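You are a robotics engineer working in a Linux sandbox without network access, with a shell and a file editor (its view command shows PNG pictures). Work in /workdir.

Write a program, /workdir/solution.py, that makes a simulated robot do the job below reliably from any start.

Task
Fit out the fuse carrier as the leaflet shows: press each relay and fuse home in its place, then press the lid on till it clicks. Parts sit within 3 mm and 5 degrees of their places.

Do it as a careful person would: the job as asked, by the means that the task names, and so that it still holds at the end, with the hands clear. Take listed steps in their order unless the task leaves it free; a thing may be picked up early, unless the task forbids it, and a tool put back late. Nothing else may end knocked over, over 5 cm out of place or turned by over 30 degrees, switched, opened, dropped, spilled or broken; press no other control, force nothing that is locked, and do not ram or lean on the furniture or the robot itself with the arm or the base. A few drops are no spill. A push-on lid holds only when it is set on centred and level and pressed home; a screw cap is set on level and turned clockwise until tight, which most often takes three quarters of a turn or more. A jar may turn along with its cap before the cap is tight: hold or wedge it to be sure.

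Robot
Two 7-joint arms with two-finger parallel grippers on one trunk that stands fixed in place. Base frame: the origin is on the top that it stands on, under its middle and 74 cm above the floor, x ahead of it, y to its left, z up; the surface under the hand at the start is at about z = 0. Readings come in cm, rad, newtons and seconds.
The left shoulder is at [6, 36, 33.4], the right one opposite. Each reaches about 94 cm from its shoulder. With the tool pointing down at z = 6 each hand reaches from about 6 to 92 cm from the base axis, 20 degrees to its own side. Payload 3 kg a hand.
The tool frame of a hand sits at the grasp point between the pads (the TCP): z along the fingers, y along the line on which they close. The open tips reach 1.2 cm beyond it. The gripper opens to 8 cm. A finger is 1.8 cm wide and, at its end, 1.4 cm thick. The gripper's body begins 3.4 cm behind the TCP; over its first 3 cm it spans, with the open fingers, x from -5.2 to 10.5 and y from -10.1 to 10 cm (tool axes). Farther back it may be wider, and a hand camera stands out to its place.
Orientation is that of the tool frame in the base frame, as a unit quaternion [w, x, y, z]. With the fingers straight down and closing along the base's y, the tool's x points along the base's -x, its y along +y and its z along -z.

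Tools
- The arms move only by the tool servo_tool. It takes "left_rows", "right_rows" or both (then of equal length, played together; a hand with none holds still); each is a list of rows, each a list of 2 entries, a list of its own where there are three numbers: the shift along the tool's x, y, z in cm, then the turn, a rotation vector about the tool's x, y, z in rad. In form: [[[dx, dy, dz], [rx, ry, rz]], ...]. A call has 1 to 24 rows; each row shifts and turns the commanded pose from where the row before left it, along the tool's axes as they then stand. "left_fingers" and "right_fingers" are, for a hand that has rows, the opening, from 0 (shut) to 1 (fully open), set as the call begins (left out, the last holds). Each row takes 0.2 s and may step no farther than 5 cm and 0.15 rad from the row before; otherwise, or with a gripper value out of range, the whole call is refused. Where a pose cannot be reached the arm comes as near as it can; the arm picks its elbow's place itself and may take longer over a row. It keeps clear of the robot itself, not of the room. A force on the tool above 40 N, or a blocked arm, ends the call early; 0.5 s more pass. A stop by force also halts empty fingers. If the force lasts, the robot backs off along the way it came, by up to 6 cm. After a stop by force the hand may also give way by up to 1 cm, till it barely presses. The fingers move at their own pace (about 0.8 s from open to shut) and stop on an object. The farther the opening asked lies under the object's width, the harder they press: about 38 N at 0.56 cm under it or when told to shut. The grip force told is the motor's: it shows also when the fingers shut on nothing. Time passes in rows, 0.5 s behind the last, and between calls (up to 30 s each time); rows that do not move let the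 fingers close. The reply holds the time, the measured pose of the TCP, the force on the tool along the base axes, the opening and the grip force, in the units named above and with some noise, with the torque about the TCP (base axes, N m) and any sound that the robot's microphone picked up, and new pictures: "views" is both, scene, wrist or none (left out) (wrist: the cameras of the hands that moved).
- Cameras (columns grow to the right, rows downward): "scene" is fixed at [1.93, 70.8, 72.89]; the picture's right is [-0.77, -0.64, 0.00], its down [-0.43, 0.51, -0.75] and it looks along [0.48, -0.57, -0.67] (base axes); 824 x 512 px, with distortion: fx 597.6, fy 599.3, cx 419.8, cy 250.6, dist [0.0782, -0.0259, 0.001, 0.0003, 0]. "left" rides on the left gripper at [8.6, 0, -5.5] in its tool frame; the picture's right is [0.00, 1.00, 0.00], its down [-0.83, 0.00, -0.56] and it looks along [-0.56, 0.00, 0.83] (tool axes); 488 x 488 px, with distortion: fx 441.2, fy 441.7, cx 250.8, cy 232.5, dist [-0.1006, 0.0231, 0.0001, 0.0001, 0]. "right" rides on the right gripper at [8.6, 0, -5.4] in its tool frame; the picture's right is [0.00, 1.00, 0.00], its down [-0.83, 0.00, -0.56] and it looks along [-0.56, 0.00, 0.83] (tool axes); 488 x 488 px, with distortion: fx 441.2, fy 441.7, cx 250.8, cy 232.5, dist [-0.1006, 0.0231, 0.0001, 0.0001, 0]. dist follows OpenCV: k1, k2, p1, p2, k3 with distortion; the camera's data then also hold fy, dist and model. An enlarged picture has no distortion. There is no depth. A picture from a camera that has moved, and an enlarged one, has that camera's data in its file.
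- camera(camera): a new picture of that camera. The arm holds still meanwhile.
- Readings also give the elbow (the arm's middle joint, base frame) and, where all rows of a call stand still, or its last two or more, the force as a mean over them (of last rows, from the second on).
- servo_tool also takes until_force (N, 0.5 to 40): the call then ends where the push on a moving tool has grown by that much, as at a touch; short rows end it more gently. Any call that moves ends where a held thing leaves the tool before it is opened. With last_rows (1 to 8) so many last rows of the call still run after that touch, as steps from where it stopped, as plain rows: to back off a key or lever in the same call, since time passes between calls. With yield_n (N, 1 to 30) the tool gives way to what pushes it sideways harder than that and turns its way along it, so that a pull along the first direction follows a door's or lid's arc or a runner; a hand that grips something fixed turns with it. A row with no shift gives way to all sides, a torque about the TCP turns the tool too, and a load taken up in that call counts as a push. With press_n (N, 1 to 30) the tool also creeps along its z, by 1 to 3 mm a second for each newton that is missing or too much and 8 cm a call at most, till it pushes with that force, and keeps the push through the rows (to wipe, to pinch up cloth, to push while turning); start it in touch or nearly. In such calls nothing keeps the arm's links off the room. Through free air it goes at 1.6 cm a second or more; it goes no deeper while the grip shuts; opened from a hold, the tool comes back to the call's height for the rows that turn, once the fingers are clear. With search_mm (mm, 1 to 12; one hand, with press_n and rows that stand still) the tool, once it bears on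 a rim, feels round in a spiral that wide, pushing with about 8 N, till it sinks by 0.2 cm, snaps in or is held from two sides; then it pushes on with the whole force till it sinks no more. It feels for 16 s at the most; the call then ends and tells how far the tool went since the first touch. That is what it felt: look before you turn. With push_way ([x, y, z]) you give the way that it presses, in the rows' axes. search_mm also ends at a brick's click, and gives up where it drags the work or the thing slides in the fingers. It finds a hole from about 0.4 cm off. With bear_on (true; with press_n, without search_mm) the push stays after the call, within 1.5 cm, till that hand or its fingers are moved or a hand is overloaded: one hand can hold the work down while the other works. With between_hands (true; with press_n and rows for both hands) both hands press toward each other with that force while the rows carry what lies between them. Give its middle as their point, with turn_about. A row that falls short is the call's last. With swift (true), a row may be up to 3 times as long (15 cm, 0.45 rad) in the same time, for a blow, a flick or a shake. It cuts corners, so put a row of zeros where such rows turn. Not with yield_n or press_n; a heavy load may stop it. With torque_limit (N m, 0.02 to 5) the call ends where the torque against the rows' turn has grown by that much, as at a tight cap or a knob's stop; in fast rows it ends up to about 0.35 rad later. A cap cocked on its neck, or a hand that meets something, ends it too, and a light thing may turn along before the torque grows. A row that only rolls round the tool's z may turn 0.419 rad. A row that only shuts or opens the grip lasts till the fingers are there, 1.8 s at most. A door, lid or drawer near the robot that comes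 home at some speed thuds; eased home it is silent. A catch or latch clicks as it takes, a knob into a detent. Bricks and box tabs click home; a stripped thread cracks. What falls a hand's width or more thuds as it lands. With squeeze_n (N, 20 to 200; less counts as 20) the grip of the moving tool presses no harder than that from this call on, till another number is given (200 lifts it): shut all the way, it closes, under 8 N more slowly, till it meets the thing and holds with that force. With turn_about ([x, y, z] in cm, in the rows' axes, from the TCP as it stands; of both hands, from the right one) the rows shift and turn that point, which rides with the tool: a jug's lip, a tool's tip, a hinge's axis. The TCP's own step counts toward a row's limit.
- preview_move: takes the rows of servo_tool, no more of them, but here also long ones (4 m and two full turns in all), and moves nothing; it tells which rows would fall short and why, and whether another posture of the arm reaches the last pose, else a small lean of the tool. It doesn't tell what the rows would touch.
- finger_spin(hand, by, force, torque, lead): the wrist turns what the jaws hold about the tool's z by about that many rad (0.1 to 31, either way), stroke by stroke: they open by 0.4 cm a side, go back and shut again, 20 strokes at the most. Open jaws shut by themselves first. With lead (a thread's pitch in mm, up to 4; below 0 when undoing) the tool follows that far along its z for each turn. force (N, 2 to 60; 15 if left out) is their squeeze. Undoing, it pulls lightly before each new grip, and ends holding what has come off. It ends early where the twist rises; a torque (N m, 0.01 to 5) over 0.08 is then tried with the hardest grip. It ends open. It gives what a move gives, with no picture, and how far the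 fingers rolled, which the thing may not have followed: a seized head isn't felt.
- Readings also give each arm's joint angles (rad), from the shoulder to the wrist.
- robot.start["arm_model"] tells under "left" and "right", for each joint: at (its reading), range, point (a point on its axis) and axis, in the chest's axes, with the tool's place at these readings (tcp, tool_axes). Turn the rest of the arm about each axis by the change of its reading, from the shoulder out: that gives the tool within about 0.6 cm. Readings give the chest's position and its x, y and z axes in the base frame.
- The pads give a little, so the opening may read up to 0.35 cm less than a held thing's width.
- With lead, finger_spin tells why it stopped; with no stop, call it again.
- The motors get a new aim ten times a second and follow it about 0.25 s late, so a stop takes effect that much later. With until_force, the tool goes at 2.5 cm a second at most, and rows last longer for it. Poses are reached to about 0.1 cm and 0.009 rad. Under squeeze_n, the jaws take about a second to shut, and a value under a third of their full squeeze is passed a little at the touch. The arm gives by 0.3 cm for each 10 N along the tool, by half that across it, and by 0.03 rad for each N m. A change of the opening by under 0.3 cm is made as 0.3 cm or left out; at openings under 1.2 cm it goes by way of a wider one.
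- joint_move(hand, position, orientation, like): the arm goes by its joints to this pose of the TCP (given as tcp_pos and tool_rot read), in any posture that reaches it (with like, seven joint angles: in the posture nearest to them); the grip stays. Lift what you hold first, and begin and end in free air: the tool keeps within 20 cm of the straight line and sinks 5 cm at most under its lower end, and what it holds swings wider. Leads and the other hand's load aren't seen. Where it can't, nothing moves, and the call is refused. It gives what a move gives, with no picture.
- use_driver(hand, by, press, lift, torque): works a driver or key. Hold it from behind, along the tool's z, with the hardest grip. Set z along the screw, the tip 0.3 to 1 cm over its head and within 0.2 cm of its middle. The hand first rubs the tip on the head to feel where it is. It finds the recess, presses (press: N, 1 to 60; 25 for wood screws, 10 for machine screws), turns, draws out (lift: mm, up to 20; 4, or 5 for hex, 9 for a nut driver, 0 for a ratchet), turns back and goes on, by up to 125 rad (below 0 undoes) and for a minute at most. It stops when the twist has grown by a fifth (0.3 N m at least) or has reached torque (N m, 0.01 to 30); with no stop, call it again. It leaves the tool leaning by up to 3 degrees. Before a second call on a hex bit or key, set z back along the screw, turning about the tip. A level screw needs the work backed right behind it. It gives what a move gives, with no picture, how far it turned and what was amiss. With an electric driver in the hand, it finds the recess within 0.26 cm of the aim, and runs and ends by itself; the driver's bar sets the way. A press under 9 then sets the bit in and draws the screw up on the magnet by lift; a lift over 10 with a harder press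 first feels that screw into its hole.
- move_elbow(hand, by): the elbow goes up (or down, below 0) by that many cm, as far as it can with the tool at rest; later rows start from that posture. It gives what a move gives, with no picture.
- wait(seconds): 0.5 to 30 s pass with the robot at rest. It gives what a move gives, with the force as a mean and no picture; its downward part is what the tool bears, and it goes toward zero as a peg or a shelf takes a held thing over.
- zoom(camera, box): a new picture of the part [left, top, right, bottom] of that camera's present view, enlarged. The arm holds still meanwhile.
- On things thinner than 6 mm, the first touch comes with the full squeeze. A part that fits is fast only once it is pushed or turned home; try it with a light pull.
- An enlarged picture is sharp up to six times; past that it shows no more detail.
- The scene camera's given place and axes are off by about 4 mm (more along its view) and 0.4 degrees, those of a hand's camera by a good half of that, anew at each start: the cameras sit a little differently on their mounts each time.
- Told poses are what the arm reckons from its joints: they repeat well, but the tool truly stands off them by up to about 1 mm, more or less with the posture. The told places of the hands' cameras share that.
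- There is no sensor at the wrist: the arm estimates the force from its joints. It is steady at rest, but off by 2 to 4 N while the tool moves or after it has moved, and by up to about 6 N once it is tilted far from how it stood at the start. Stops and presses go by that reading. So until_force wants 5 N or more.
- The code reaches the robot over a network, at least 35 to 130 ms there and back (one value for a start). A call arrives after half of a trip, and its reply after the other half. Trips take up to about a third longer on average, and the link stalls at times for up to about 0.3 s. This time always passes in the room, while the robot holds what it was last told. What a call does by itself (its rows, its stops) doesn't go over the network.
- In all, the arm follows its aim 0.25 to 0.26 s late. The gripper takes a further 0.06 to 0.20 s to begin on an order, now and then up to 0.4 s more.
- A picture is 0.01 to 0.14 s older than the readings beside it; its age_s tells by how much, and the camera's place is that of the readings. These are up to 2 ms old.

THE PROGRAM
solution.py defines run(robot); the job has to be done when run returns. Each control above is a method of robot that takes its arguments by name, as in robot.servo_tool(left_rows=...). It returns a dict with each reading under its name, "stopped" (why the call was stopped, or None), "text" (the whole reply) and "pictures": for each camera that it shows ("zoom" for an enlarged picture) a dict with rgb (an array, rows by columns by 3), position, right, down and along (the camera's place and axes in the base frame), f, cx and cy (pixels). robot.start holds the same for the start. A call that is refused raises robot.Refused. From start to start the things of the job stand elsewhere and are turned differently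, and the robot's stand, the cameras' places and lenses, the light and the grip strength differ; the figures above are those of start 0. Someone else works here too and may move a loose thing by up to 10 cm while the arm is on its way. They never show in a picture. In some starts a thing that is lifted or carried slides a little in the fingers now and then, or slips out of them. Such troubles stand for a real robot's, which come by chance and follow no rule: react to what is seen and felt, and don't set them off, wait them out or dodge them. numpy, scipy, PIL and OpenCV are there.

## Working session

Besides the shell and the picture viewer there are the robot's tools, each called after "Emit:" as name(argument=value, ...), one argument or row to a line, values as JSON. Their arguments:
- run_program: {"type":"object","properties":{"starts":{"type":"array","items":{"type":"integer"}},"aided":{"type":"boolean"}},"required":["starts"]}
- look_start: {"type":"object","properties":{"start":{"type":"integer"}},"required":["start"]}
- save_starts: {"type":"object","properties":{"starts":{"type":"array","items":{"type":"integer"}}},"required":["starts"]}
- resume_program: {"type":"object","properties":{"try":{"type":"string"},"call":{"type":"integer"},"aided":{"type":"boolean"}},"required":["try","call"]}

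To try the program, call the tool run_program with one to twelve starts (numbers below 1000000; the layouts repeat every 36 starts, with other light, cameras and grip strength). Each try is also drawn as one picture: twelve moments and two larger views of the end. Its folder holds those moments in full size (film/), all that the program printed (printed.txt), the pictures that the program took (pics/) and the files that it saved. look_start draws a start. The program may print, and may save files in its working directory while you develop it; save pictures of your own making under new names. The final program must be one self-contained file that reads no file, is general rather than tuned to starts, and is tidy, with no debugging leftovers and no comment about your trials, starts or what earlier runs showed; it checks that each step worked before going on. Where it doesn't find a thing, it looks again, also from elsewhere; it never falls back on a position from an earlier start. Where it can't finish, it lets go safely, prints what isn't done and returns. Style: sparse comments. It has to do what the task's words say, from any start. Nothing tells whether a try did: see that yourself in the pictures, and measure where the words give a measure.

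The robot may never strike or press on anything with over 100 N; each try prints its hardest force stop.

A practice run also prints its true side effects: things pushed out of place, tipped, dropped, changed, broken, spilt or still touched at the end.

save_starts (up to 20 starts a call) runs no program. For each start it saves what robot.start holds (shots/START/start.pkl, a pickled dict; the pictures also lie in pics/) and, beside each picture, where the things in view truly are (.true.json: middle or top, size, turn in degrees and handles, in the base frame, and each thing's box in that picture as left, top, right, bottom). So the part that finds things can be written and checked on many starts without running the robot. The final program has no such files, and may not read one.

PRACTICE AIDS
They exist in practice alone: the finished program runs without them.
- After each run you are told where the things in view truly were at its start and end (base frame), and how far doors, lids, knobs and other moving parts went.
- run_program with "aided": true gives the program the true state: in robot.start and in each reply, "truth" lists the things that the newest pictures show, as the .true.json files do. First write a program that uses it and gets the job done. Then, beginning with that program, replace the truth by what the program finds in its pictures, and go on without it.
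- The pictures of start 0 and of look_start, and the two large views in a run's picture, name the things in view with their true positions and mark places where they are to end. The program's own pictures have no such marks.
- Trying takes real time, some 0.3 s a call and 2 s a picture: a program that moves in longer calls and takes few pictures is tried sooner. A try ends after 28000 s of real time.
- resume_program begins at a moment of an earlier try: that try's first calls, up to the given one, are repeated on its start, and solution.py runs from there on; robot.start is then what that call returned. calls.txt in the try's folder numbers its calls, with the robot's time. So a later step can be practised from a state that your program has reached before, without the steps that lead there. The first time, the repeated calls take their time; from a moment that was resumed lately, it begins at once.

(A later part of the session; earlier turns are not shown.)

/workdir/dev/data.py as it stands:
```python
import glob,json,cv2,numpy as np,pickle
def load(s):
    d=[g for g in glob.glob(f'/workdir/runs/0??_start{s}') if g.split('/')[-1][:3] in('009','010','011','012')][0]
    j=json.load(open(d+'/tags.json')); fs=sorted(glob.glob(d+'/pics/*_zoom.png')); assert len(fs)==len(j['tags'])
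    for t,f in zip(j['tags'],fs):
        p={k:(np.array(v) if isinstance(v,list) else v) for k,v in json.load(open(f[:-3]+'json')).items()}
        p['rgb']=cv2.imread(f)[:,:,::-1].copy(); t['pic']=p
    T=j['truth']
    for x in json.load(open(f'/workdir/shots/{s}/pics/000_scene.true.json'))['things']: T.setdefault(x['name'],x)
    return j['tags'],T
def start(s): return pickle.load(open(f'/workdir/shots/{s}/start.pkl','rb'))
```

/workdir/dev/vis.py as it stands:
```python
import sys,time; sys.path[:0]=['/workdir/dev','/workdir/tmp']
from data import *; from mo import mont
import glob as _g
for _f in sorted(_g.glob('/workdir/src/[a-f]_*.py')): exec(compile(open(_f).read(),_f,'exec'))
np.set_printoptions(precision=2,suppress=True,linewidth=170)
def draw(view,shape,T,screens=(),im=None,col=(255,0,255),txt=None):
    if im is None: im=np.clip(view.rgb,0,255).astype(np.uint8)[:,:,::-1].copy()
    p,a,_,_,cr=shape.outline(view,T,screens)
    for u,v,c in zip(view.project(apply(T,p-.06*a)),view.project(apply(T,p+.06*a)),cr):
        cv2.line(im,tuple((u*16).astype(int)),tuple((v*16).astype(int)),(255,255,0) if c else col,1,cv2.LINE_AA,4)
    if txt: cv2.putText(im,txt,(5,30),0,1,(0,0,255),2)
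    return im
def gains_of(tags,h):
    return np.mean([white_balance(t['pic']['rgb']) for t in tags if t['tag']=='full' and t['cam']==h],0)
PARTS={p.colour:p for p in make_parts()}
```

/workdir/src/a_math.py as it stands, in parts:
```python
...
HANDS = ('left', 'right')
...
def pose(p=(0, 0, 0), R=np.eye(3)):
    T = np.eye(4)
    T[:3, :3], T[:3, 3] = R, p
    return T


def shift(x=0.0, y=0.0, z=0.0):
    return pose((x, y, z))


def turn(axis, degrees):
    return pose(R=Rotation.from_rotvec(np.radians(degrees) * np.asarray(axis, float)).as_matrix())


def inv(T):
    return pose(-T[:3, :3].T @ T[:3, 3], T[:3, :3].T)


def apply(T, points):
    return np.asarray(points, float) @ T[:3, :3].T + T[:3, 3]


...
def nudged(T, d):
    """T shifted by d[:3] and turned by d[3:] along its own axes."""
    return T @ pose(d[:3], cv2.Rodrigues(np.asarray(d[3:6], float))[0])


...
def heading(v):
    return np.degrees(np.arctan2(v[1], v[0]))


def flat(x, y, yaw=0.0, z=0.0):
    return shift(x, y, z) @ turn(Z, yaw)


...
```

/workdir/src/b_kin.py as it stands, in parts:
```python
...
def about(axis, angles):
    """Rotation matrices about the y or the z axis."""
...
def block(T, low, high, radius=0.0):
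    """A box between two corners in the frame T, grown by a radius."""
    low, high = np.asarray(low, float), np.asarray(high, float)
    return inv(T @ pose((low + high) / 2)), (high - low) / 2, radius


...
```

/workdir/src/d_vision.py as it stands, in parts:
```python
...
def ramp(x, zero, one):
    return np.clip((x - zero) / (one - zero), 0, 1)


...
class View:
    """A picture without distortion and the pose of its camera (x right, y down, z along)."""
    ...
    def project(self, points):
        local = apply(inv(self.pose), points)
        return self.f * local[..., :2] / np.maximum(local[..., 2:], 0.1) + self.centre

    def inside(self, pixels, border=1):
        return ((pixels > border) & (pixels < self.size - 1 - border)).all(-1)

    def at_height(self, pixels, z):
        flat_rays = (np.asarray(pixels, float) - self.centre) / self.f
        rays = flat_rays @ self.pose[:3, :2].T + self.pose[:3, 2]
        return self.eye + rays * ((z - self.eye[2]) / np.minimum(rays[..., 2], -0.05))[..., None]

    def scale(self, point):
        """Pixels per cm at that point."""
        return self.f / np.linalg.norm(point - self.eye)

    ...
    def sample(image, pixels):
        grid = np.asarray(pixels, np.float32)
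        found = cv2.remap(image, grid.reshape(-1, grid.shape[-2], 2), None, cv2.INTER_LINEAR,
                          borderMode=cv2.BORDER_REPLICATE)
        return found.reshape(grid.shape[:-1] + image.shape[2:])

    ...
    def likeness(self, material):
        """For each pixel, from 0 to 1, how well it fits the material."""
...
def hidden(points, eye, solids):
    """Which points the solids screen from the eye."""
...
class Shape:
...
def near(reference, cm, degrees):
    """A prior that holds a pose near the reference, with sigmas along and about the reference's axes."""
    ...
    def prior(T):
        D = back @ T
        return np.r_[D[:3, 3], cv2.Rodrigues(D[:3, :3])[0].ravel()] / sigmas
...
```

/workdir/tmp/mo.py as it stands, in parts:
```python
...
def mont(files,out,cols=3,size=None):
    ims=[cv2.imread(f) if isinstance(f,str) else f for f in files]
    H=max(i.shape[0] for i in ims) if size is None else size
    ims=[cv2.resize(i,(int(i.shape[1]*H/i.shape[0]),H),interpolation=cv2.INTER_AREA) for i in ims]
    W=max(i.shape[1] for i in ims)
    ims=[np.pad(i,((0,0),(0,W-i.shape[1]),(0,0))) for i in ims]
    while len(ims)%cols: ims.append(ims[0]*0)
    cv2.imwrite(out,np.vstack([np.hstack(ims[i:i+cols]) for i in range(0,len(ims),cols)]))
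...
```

View /workdir/tmp/a.png

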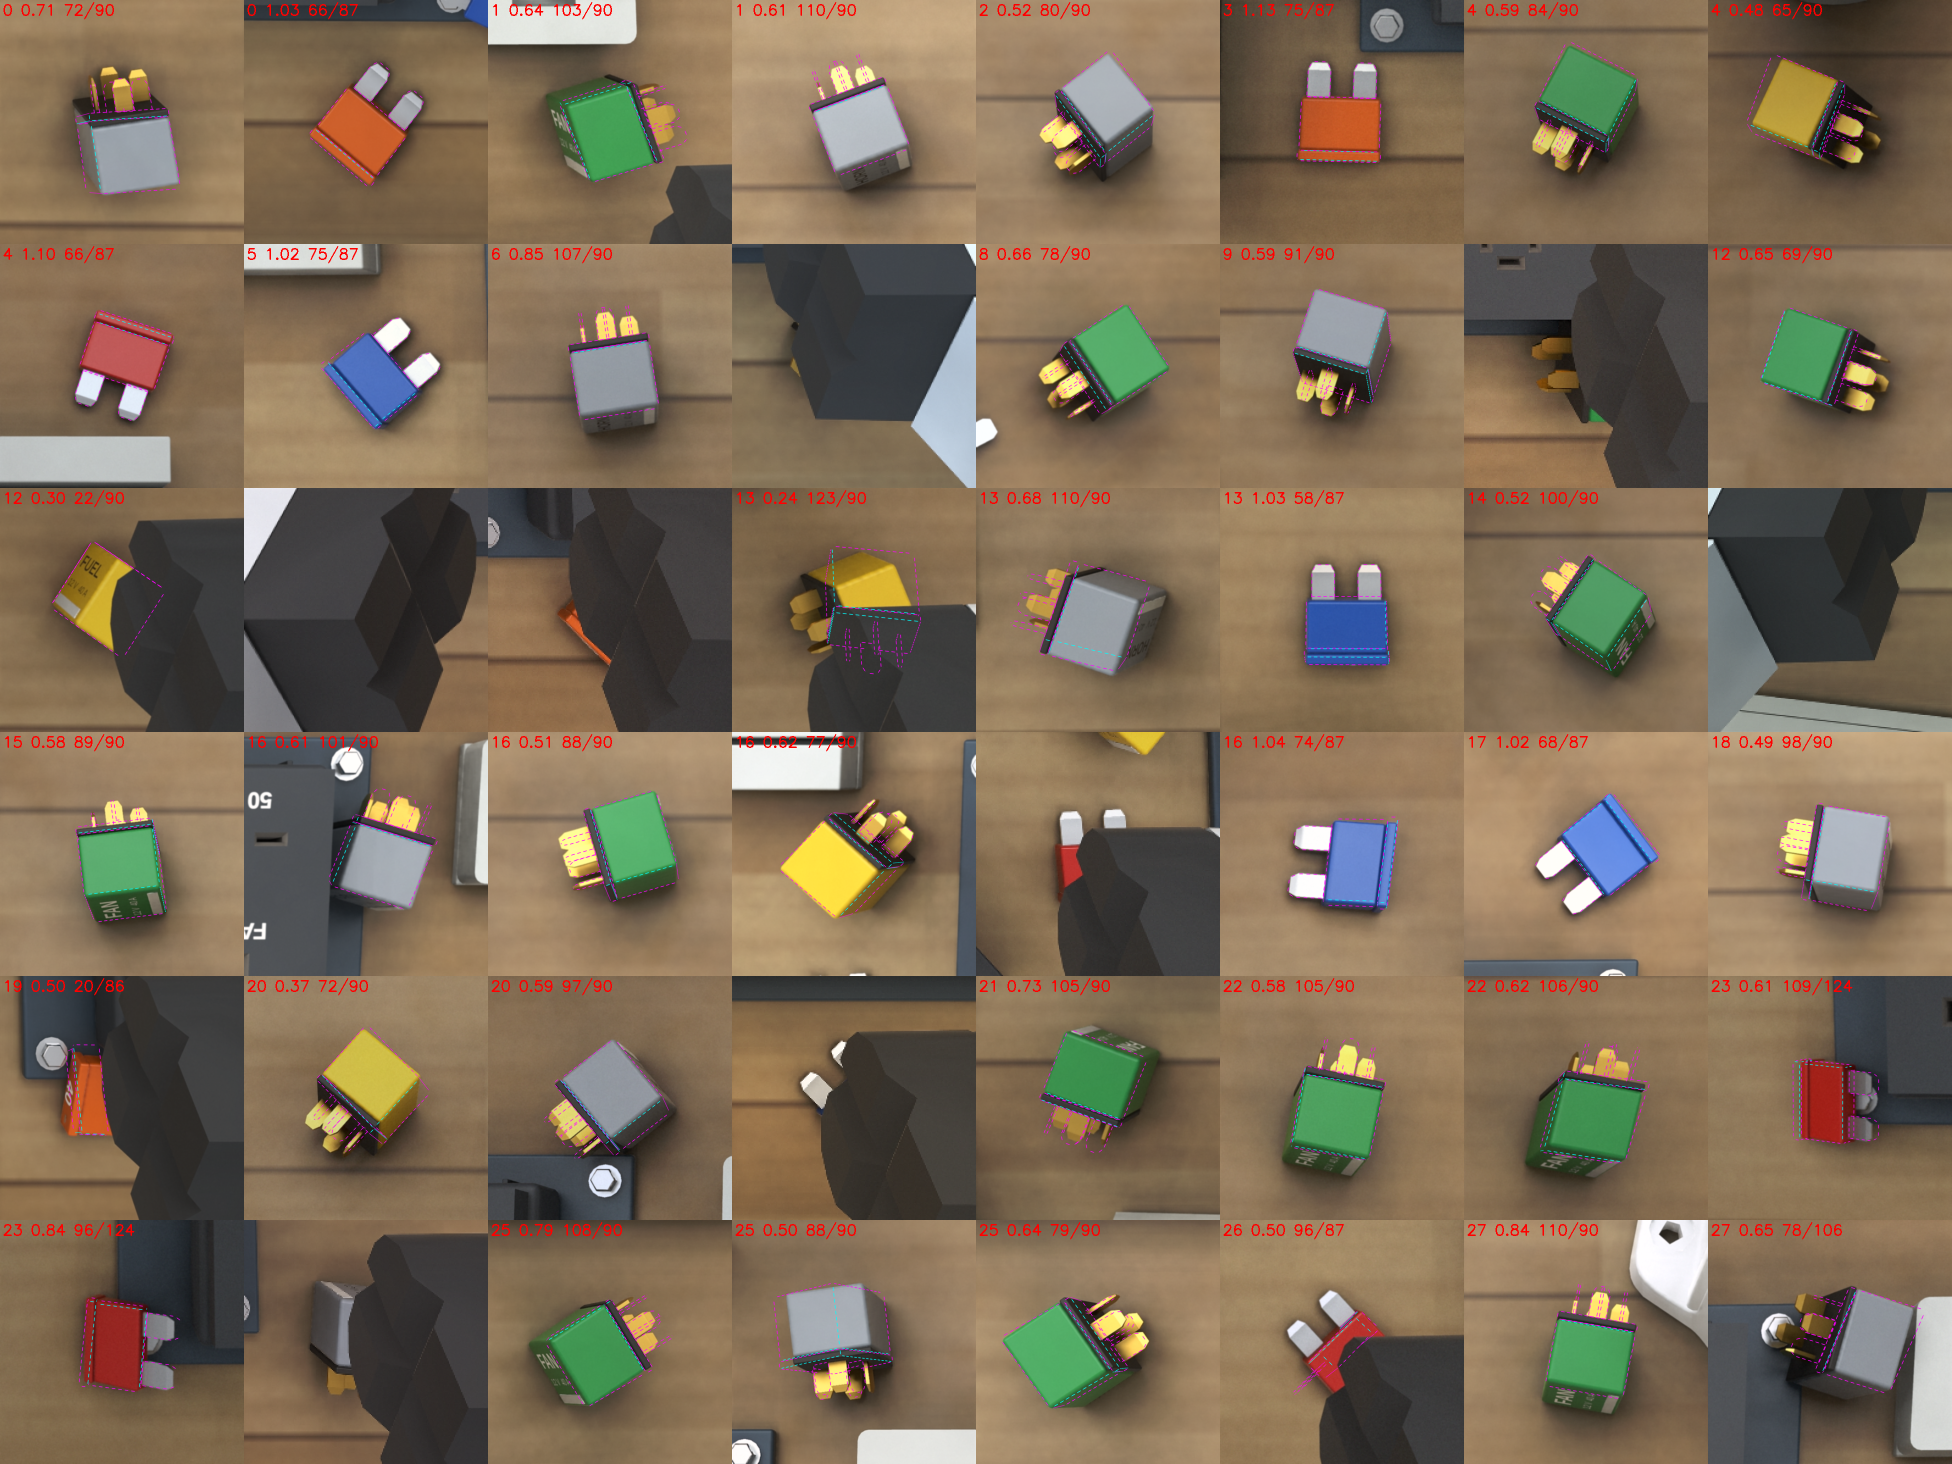

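```bash
cd /workdir && cat > tmp/rect.py <<'E'
exec(open('dev/vis.py').read())
L=pickle.load(open('runs/007_start0/log.pkl','rb'))
def rect(v,T,hx,hy,res=50):
    g=np.stack(np.meshgrid(np.arange(-hx,hx,1/res),np.arange(-hy,hy,1/res),[0],indexing='ij'),-1)[:,:,0]
    return v.sample(v.rgb,v.project(apply(T,g)))
def words(im,hx,hy,res=50,thr=170,k=(5,17)):
    g=im.min(2); m=(g>thr).astype(np.uint8); n,lab,st,c=cv2.connectedComponentsWithStats(cv2.morphologyEx(m,cv2.MORPH_CLOSE,np.ones(k)))
    out=[]
    for i in range(1,n):
        if st[i,4]<500: continue
        r=cv2.dilate((lab==i).astype(np.uint8),np.ones((9,9)))>0; bg=np.percentile(g[r],8); w=np.clip((g-bg)/(np.percentile(g[r],95)-bg),0,1)*r; w[w<.15]=0
        ii,jj=np.nonzero(w); ww=w[ii,jj]
        out.append([(ii*ww).sum()/ww.sum()/res-hx,(jj*ww).sum()/ww.sum()/res-hy,(st[i,1]+st[i,3]/2)/res-hx,(st[i,0]+st[i,2]/2)/res-hy,st[i,3]/res,st[i,2]/res,ww.sum()/res**2])
    return np.array(out)
np.set_printoptions(precision=3)
ims=[]
for i in(0,4,15,18):
    v=View(L[i]['pic']); im=rect(v,shift(30,3,4.4),6,8.5); W=words(im,6,8.5); W=W[(abs(W[:,1])<6)&(abs(W[:,0])<5)]; W=W[np.lexsort((W[:,1],W[:,0].round()//2))]
    # slots
    g=im.max(2); m=(g<.6*np.median(g[100:500,100:750])).astype(np.uint8); n,lab,st,c=cv2.connectedComponentsWithStats(m); c=c[(st[:,4]>60)&(st[:,4]<900)][:,::-1]/50-[6,8.5]; c=c[(abs(c[:,0])<4)&(abs(c[:,1])<6.5)]
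    F=c[c[:,0]<0]; Rl=c[c[:,0]>0]; print(i,len(F),F.mean(0),len(Rl),Rl.mean(0)); print(W)
    if i==0: ims.append(im[:,:,::-1].astype(np.uint8)); ims.append(rect(v,shift(30,3,.5),8,12,37.5)[:,:,::-1].astype(np.uint8))
v=View(L[23]['pic']); T=flat(39.6,-28.3,16,4.6); im=rect(v,T,6,8.5); print(words(im,6,8.5,k=(5,9))); ims.append(im[:,:,::-1].astype(np.uint8))
v=View(L[7]['pic']); ims.append(rect(v,shift(30-5.55,3,3)@turn(Y,90),6,8.5)[:,:,::-1].astype(np.uint8))
for im in ims:
    for a in range(0,im.shape[1],50): im[::4,a]=(0,0,255)
    for a in range(0,im.shape[0],50): im[a,::4]=(0,0,255)
mont(ims,'tmp/a.png',2,600)
E
python tmp/rect.py
```

```text
0 6 [-2.754  0.039] 12 [2.363 0.022]
[[-4.073 -4.476 -4.06  -4.5    0.56   1.56   0.466]
 [-4.052  0.142 -4.02   0.09   0.56   1.54   0.499]
 [-4.032  4.723 -4.02   4.67   0.56   1.54   0.491]
 [ 0.322 -4.562  0.34  -4.53   0.52   2.02   0.7  ]
 [ 0.343  0.101  0.36   0.05   0.56   1.98   0.628]
 [ 0.366  4.622  0.38   4.65   0.56   1.5    0.534]]
4 6 [-2.731 -0.075] 12 [ 2.38  -0.093]
[[-4.052 -4.619 -4.03  -4.63   0.54   1.5    0.464]
 [-4.032  0.013 -4.01  -0.04   0.54   1.52   0.504]
 [-4.008  4.587 -3.99   4.53   0.54   1.5    0.495]
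 [ 0.338 -4.698  0.35  -4.66   0.5    2.     0.688]
 [ 0.361 -0.04   0.37  -0.08   0.54   1.92   0.619]
 [ 0.387  4.486  0.4    4.51   0.56   1.5    0.523]]
15 6 [-2.816 -0.015] 12 [ 2.241 -0.036]
[[-4.128 -4.488 -4.11  -4.51   0.58   1.54   0.5  ]
 [-4.103  0.09  -4.09   0.04   0.58   1.56   0.536]
 [-4.073  4.617 -4.06   4.56   0.56   1.52   0.523]
 [ 0.225 -4.575  0.23  -4.54   0.54   2.04   0.735]
 [ 0.249  0.05   0.27  -0.01   0.58   1.98   0.666]
 [ 0.278  4.512  0.29   4.54   0.58   1.52   0.56 ]]
18 6 [-2.657 -0.087] 12 [ 2.397 -0.112]
[[-3.97  -4.54  -3.94  -4.55   0.56   1.54   0.492]
 [-3.949  0.034 -3.93  -0.03   0.58   1.54   0.54 ]
 [-3.927  4.567 -3.91   4.5    0.58   1.52   0.537]
 [ 0.379 -4.632  0.38  -4.59   0.52   2.02   0.727]
 [ 0.4   -0.018  0.41  -0.05   0.58   1.94   0.671]
 [ 0.426  4.472  0.43   4.49   0.58   1.5    0.564]]
[[-3.282 -2.682 -3.28  -2.74   0.68   3.52   1.338]
 [-3.28   0.247 -3.27   0.28   0.66   1.92   0.791]
 [-3.259  2.942 -3.26   2.96   0.68   2.96   1.195]
 [ 3.036 -3.029  3.05  -3.05   0.66   2.94   1.202]
 [ 3.055 -0.345  3.06  -0.36   0.64   1.92   0.784]
 [ 3.053  2.554  3.07   2.65   0.66   3.5    1.33 ]]
```

View /workdir/tmp/a.png

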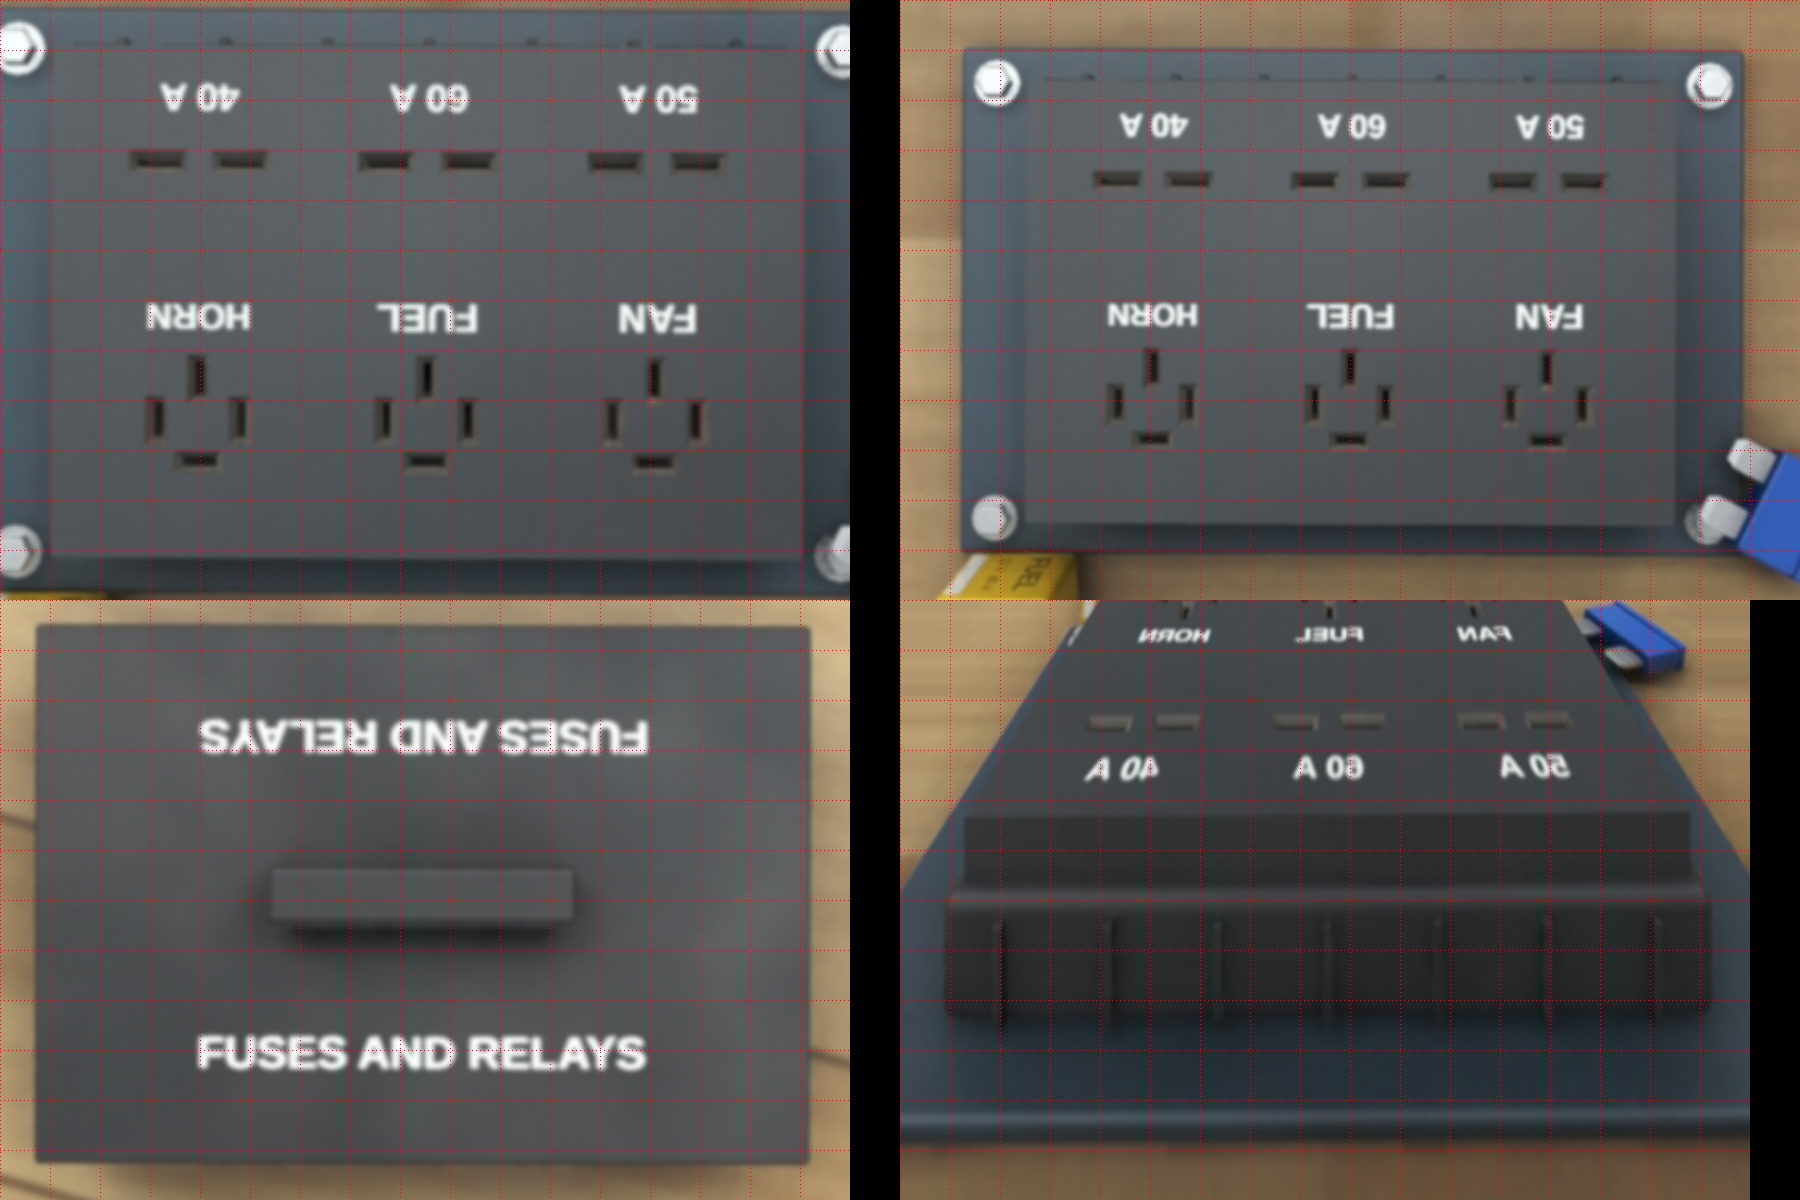

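```bash
cd /workdir && cat > src/f_fixed.py <<'E'

# ---------------------------------------------------------------- carrier, lid and leaflet

class Lettering:
    """White words on a dark top: (ink centre x, ink centre y, box centre y, length, ink area) each."""

    def __init__(self, words, letter, half):
        self.words, self.letter, self.half = np.array(words), letter, half

    @staticmethod
    def rectified(view, T, half, pitch, blur=0.0):
        a, b = (np.arange(-round(h / pitch), round(h / pitch) + 1) * pitch for h in half)
        points = apply(T, np.stack(np.meshgrid(a, b, [0], indexing='ij'), -1)[:, :, 0])
        key = 'ink', round(blur * view.scale(T[:3, 3]), 1)
        if key not in view.maps:
            view.maps[key] = cv2.GaussianBlur(view.rgb.min(2), (0, 0), max(key[1], 0.1))
        return view.sample(view.maps[key], view.project(points)), points, a, b

    def template(self, pitch):
        a, b = (np.arange(-round(h / pitch), round(h / pitch) + 1) * pitch for h in self.half)
        return sum(np.outer(ramp(np.abs(a - x) - self.letter / 2, pitch, -pitch), ramp(np.abs(b - y) - length / 2, pitch, -pitch))
                   for x, _, y, length, _ in self.words).astype(np.float32)

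    def match(self, view, T, reach, pitch, yaws, screens=()):
        """The best correlation of the words within reach of T, and the pose that gives it."""
        best, template = (-1.0, T), self.template(pitch)
        for yaw in yaws:
            turned = T @ turn(Z, yaw)
            image, points, _, _ = self.rectified(view, turned, np.add(self.half, reach), pitch, 0.5 * pitch)
            valid = view.inside(view.project(points)) & ~hidden(points + 0.1 * Z, view.eye, screens)
            if valid.sum() < 50:
                continue
            image = np.where(valid, image, np.percentile(image[valid], 25)) + 6 * (np.indices(valid.shape).sum(0) % 2)
            fit = cv2.matchTemplate(image.astype(np.float32), template, cv2.TM_CCOEFF_NORMED)
            offset = (np.array(np.unravel_index(fit.argmax(), fit.shape)) - np.array(fit.shape) // 2) * pitch
            if fit.max() > best[0]:
                best = fit.max(), turned @ shift(*offset)
        return best

    def search(self, views, z):
        """The pose of a level top at height z that shows in one of the views, or None."""
        found = [(*self.match(view, pose(view.at_height(view.size / 2, z)), 26, 0.25, range(0, 360, 6)), view) for view in views]
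        for fit, T, view in sorted(found, key=lambda f: -f[0])[:3]:
            T = self.match(view, T, 0.6, 0.1, np.arange(-4, 4.1))[1]
            T, count = self.read(view, T, near(T, (1, 1, 0.2), (0.3, 0.3, 5)))
            if fit > 0.45 and count >= 5:
                return T
        return None

    def read(self, view, T, prior, screens=()):
        """Refines the pose T from the ink centres of the words in full view; also tells how many these are."""
        count = 0
        for _ in range(4):
            model, seen = [], []
            for x, y, middle, length, area in self.words:
                half = self.letter / 2 + 0.3, length / 2 + 0.16
                image, points, a, b = self.rectified(view, T @ shift(x, middle), half, 0.03)
                rim = points[::4, ::8]
                if not view.inside(view.project(rim)).all() or hidden(rim + 0.1 * Z, view.eye, screens).any():
                    continue
                dark, bright = np.percentile(image, (15, 95))
                ink = ramp(image, dark + 0.15 * (bright - dark), bright)
                if bright > 1.35 * dark and 0.6 < ink.sum() * 0.03 ** 2 / area < 1.7 and ink[[0, -1]].mean() < 0.12:
                    model.append((x, y, 0))
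                    seen.append(view.project(apply(T, (x + ink.sum(1) @ a / ink.sum(), middle + ink.sum(0) @ b / ink.sum(), 0))))
            count = len(model)
            if not count:
                break
            sigma = 0.012 * view.scale(T[:3, 3]) + 0.05
            fit = least_squares(lambda d: np.r_[(view.project(apply(nudged(T, d), model)) - seen).ravel() / sigma, prior(nudged(T, d))],
                                np.zeros(6), loss='soft_l1', f_scale=2.0, x_scale=[1, 1, 1, 0.1, 0.1, 0.1])
            T = nudged(T, fit.x)
        return T, count


CARRIER_TOP = 4.4
CARRIER_WORDS = Lettering([(-4.07, -4.53, -4.56, 1.55, 0.47), (-4.07, 0.10, 0.04, 1.55, 0.5), (-4.07, 4.695, 4.64, 1.55, 0.5),
                           (0.335, -4.605, -4.57, 2.02, 0.7), (0.335, 0.07, 0.02, 1.98, 0.63), (0.335, 4.607, 4.63, 1.5, 0.53)],
                          0.56, (5.0, 7.3))
LID_TOP, LID_HANDLE, LID_SKIRT = 4.4, 1.8, 1.3
LID_WORDS = Lettering([(s * 3.23, s * y, s * middle, length, area) for s in (1, -1) for y, middle, length, area in
                       ((-3.05, -3.07, 3.0, 1.25), (-0.3, -0.33, 1.96, 0.82), (2.68, 2.75, 3.58, 1.39))], 0.68, (5.0, 7.3))
LEAFLET_LEAN = turn(Y, 29.5)


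def carrier_solids(T):
    """The carrier, whose frame is the middle of its top, with its plate and bolts."""
    return ([block(T, (-5.15, -7.53, -4.4), (5.15, 7.53, 0)), block(T, (-5.6, -7.85, -4.4), (5.6, 7.85, -1.3)),
             block(T, (-6.75, -10.4, -5), (6.75, 10.4, -3.8))]
            + [block(T @ shift(x, y), (-0.3, -0.3, -5), (0.3, 0.3, -3.5), 0.25) for x in (-5.72, 5.72) for y in (-9.38, 9.38)])


def rack_solids(T):
    """The two racks, which are fixed to the bench on either side of the carrier."""
    return [block(T @ shift(-3.8, 23.5), (-2.6, -9.55, -5), (2.6, 9.55, -2.7)),
            block(T @ shift(-6.7, -23.5), (-1.8, -8.95, -5), (1.8, 8.95, -2.6))]


def lid_solids(T):
    """The lid, whose frame is the middle of its top, and its handle."""
    return [block(T, (-5.5, -7.9, -LID_TOP), (5.5, 7.9, 0)), block(T, (-0.6, -2.9, 0), (0.6, 2.9, LID_HANDLE))]


def leaflet_solids(T):
    """The leaflet, whose frame is the middle of its front edge: front sheet, foot and back."""
    return [block(T @ LEAFLET_LEAN, (0.1, -21, 0), (2.5, 21, 30.5), 0.3), block(T, (0, -21, 0), (19.3, 21, 0.1), 0.2),
            block(T, (14, -21, 0), (19.3, 21, 26.5))]


def find_leaflet(views):
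    """The pose of the leaflet, from the paper inside and the bench outside the edges of its front sheet, or None."""
    def rate(guesses, inset):
        along, up = np.linspace(-19, 19, 20), np.linspace(2, 16, 8)
        rim = [np.r_[np.c_[0 * along, along, 0 * along + d], np.c_[0 * up, 0 * up + 21 - d, up], np.c_[0 * up, 0 * up + d - 21, up]]
               for d in (inset, -inset)]
        points = apply(LEAFLET_LEAN, np.concatenate(rim)) @ about('z', guesses[:, 2]).swapaxes(1, 2) + guesses[:, None] * [1, 1, 0]
        total = 0
        for view in views:
            pixels = view.project(points)
            paper = view.sample(view.likeness('paper') - 0.7 * view.likeness('wood'), pixels).reshape(len(guesses), 2, -1)
            total += ((paper[:, 0] - paper[:, 1]) * view.inside(pixels).reshape(paper.shape).all(1)).sum(1)
        return total

    best = np.array([45.0, 0, 0])
    for span, steps, inset in (((21, 40, 0.75), (22, 21, 21), 1.6), ((2, 6, 0.08), (9, 17, 9), 0.7), ((0.6, 1.2, 0.03), (9, 9, 9), 0.3)):
        guesses = best + np.array(list(itertools.product(*(np.linspace(-s, s, n) for s, n in zip(span, steps)))))
        scores = rate(guesses, inset)
        best = guesses[scores > scores.max() - 0.3].mean(0) if inset < 1 else guesses[scores.argmax()]
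    return flat(*best[:2], np.degrees(best[2])) if scores.max() > 20 else None

E
cat > tmp/v2.py <<'E'
exec(open('dev/vis.py').read())
from multiprocessing import Pool
def one(s):
    tags,Tr=load(s); G={h:gains_of(tags,h) for h in HANDS}
    V=[View(t['pic'],gains=G[t['cam']]) for t in tags if t['tag']=='full']
    t0=time.time(); C=CARRIER_WORDS.search(V,4.4); t1=time.time(); L=LID_WORDS.search(V,4.4); t2=time.time(); F=find_leaflet(V); t3=time.time()
    o=f'{s} C '+('None' if C is None else f'{C[:3,3]} {heading(C[:3,0]):.1f}')
    l=Tr['fuse carrier lid']; o+=' L '+('None' if L is None else f"{L[:3,3]-[*l['centre'][:2],4.4]} {(heading(L[:3,1])-l['yaw']+90)%180-90:.1f}")
    f=Tr['leaflet']; o+=' F '+('None' if F is None else f"{apply(inv(F),f['centre'])[:2]} {heading(F[:3,0])-f['yaw']-90:.1f}")
    print(o,np.diff([t0,t1,t2,t3]).round(1)); return C,L,F
cv2.setNumThreads(1)
R=Pool(2).map(one,range(36),1); pickle.dump(R,open('tmp/fixed.pkl','wb'))
E
time OMP_NUM_THREADS=1 python tmp/v2.py | sort -n
```

```text
0 C [29.89  3.06  4.31] -0.2 L [-0.06 -0.25 -0.35] -0.0 F [9.7  0.02] -0.7 [2.7 2.6 0.4]
1 C [29.8   3.47  4.05] 0.1 L [ 0.57  0.68 -1.44] -3.1 F [ 9.61 -0.22] 0.3 [2.6 2.4 0.5]
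2 C [25.02 -2.12  4.28] 0.1 L [0.11 0.17 0.25] -0.4 F [9.49 0.14] 0.6 [2.7 2.8 0.4]
3 C [ 24.69 -12.19   4.03] 0.2 L [-0.26 -0.15 -0.59] 0.2 F [10.11 -0.04] -0.5 [2.7 2.6 0.3]
4 C [24.86  2.83  4.31] -0.1 L [-0.18 -0.21 -0.26] -0.4 F [9.75 0.36] -0.6 [2.7 2.6 0.4]
5 C [29.93 -6.39  4.5 ] 0.1 L [0.06 0.58 0.03] 0.5 F [ 9.68 -0.7 ] -0.3 [2.9 2.5 0.4]
6 C [29.98 -7.03  4.31] 0.2 L [-0.15 -0.22 -0.61] 0.2 F [ 9.74 -0.19] 0.4 [2.5 2.7 0.3]
7 C [ 19.74 -12.03   4.28] 0.3 L [-0.06 -0.11 -0.19] 0.1 F [9.87 0.01] 0.2 [2.6 2.6 0.3]
8 C [30.1  -1.86  4.41] 0.0 L [ 0.21  0.18 -0.17] -0.1 F [ 9.81 -0.06] 1.4 [2.5 2.4 0.3]
9 C [30.15 -6.86  4.08] 0.5 L [ 0.11  0.38 -0.3 ] 0.4 F [ 9.67 -0.24] 0.5 [3.  2.7 0.3]
10 C [29.82  2.91  4.25] 0.2 L [-0.03 -0.11 -0.26] 0.3 F [9.75 0.19] -0.7 [2.7 2.6 0.4]
11 C [29.56 -7.1   4.16] 0.2 L [ 0.08  0.13 -0.15] -0.2 F [10.02 -0.01] 0.0 [2.7 2.7 0.3]
12 C [29.84  2.94  4.56] 0.1 L [ 0.12  0.17 -0.14] -0.1 F [ 9.56 -0.23] -0.1 [2.7 2.8 0.3]
13 C [30.07  3.15  4.48] -0.1 L [ 0.19 -0.1   0.09] 0.1 F [ 9.46 -0.1 ] 0.2 [2.5 2.7 0.3]
14 C [29.86  3.09  4.11] 0.2 L [ 0.05 -0.01 -0.43] -0.1 F [ 9.77 -0.09] -0.5 [2.8 2.8 0.4]
15 C [30.04  2.73  4.27] 0.0 L [ 0.15 -0.33 -0.06] 0.0 F [9.61 0.2 ] 0.3 [2.9 2.6 0.3]
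16 C [29.84 13.17  4.59] -0.0 L [ 0.19  0.02 -0.44] -0.1 F [ 9.6 -0.2] -0.1 [3.  3.1 0.4]
17 C [29.94  2.83  4.58] 0.1 L [-0.09  0.2  -0.23] -0.5 F [9.55 0.19] 0.1 [2.7 2.6 0.4]
18 C [30.15 -6.83  4.59] 0.0 L [0.11 0.12 0.23] 0.1 F [ 9.44 -0.41] -0.1 [2.7 2.5 0.4]
19 C [29.78  2.73  4.44] -0.1 L [-0.01 -0.28 -0.24] -0.3 F [9.71 0.55] -0.4 [2.8 2.4 0.3]
20 C [24.88 -1.95  4.32] -0.1 L [-0.02  0.03  0.  ] 0.2 F [9.46 0.14] -0.4 [2.6 2.8 0.3]
21 C [24.85 -1.92  4.02] 0.2 L [ 0.09  0.   -1.22] -1.1 F [9.86 0.04] -0.3 [2.9 2.8 0.3]
22 C [30.08 -6.91  4.01] -0.1 L [ 0.17  0.07 -0.47] -0.2 F [9.4  0.17] -0.6 [2.6 2.7 0.3]
23 C [30.01 -6.83  4.35] 0.1 L [0.2  0.11 0.03] 0.4 F [ 9.41 -0.17] 0.4 [3.  2.8 0.3]
24 C [ 29.96 -17.11   4.42] -0.2 L [-0.09 -0.25 -0.02] -0.3 F [9.64 0.23] 0.3 [3.  2.6 0.4]
25 C [24.92 -6.88  4.3 ] -0.1 L [ 0.07  0.09 -0.29] -0.1 F [9.61 0.26] 0.4 [2.9 2.8 0.3]
26 C [29.83 13.09  4.79] -0.2 L [ 0.14 -0.13 -0.14] 0.3 F [ 9.66 -0.01] -0.3 [2.7 2.8 0.3]
27 C [25.05 -1.9   4.41] 0.1 L [-0.02  0.36 -0.07] 0.9 F [ 9.55 -0.14] 0.1 [2.8 2.9 0.4]
28 C [29.99  2.84  4.35] 0.1 L [-0.14  0.27 -0.16] -0.2 F [9.56 0.2 ] 0.3 [3.  2.6 0.4]
29 C [29.93  3.1   4.47] -0.1 L [-0.04 -0.34 -0.29] -0.0 F [9.6  0.11] -0.0 [2.8 2.6 0.3]
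30 C [25.03 -2.11  4.23] 0.3 L [ 0.24  0.15 -0.51] 0.6 F [ 9.49 -0.2 ] -0.3 [3.  3.2 0.4]
31 C [30.01 -7.07  4.55] -0.3 L [ 0.12 -0.04 -0.08] 0.2 F [ 9.61 -0.01] -0.3 [2.9 2.8 0.3]
32 C [29.87 12.45  4.16] -0.2 L [-0.18 -0.01 -0.53] 0.4 F [9.77 0.72] 0.0 [3.  2.8 0.3]
33 C [24.9  -6.88  3.91] 0.2 L [-0.12  0.19 -0.65] -0.0 F [ 9.86 -0.01] -0.3 [2.7 2.8 0.5]
34 C [24.72 -6.85  4.23] 0.1 L [-0.26  0.01 -0.35] 0.3 F [ 9.74 -0.07] 0.2 [2.9 2.9 0.5]
35 C [30.12  2.86  4.46] -0.2 L [ 0.13 -0.08 -0.14] 0.1 F [9.25 0.3 ] 0.0 [2.9 3.1 0.4]
real	1m49.063s
user	3m21.727s
sys	0m2.587s
```

```bash
cd /workdir && ls && ls src dev tmp runs && wc -l src/*
```

```text
dev
mk.sh
pics
runs
shots
solution.py
src
start0
tmp
dev:
data.py
dbg.py
e1.py
e2.py
e3.py
e4.py
e5.py
e6.py
lib0.py
t1.py
t2.py
t3.py
t_lib.py
vis.py

runs:
002_start1
004_start0
005_start0
006_start15
007_start0
008_start0
009_start0
009_start1
009_start2
010_start10
010_start11
010_start12
010_start13
010_start3
010_start4
010_start5
010_start6
010_start7
010_start8
010_start9
011_start14
011_start15
011_start16
011_start17
011_start18
011_start19
011_start20
011_start21
011_start22
011_start23
011_start24
012_start25
012_start26
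012_start27
012_start28
012_start29
012_start30
012_start31
012_start32
012_start33
012_start34
012_start35
013_start0
014_start0
015_start0
016_start0
017_start0

src:
a_math.py
b_kin.py
c_rig.py
d_vision.py
e_parts.py
f_fixed.py

tmp:
E0.pkl
a.png
b.png
ba.py
cs.py
dims.py
fits.pkl
fixed.pkl
hk.py
k.py
lg.py
m0.png
m1.png
m2.png
m3.png
m4.png
m5.png
mo.py
mont.py
ov.py
rect.py
tri.py
tri2.py
v1.py
v2.py
zs.py
   75 src/a_math.py
  138 src/b_kin.py
  196 src/c_rig.py
  222 src/d_vision.py
  109 src/e_parts.py
  130 src/f_fixed.py
  870 total
```

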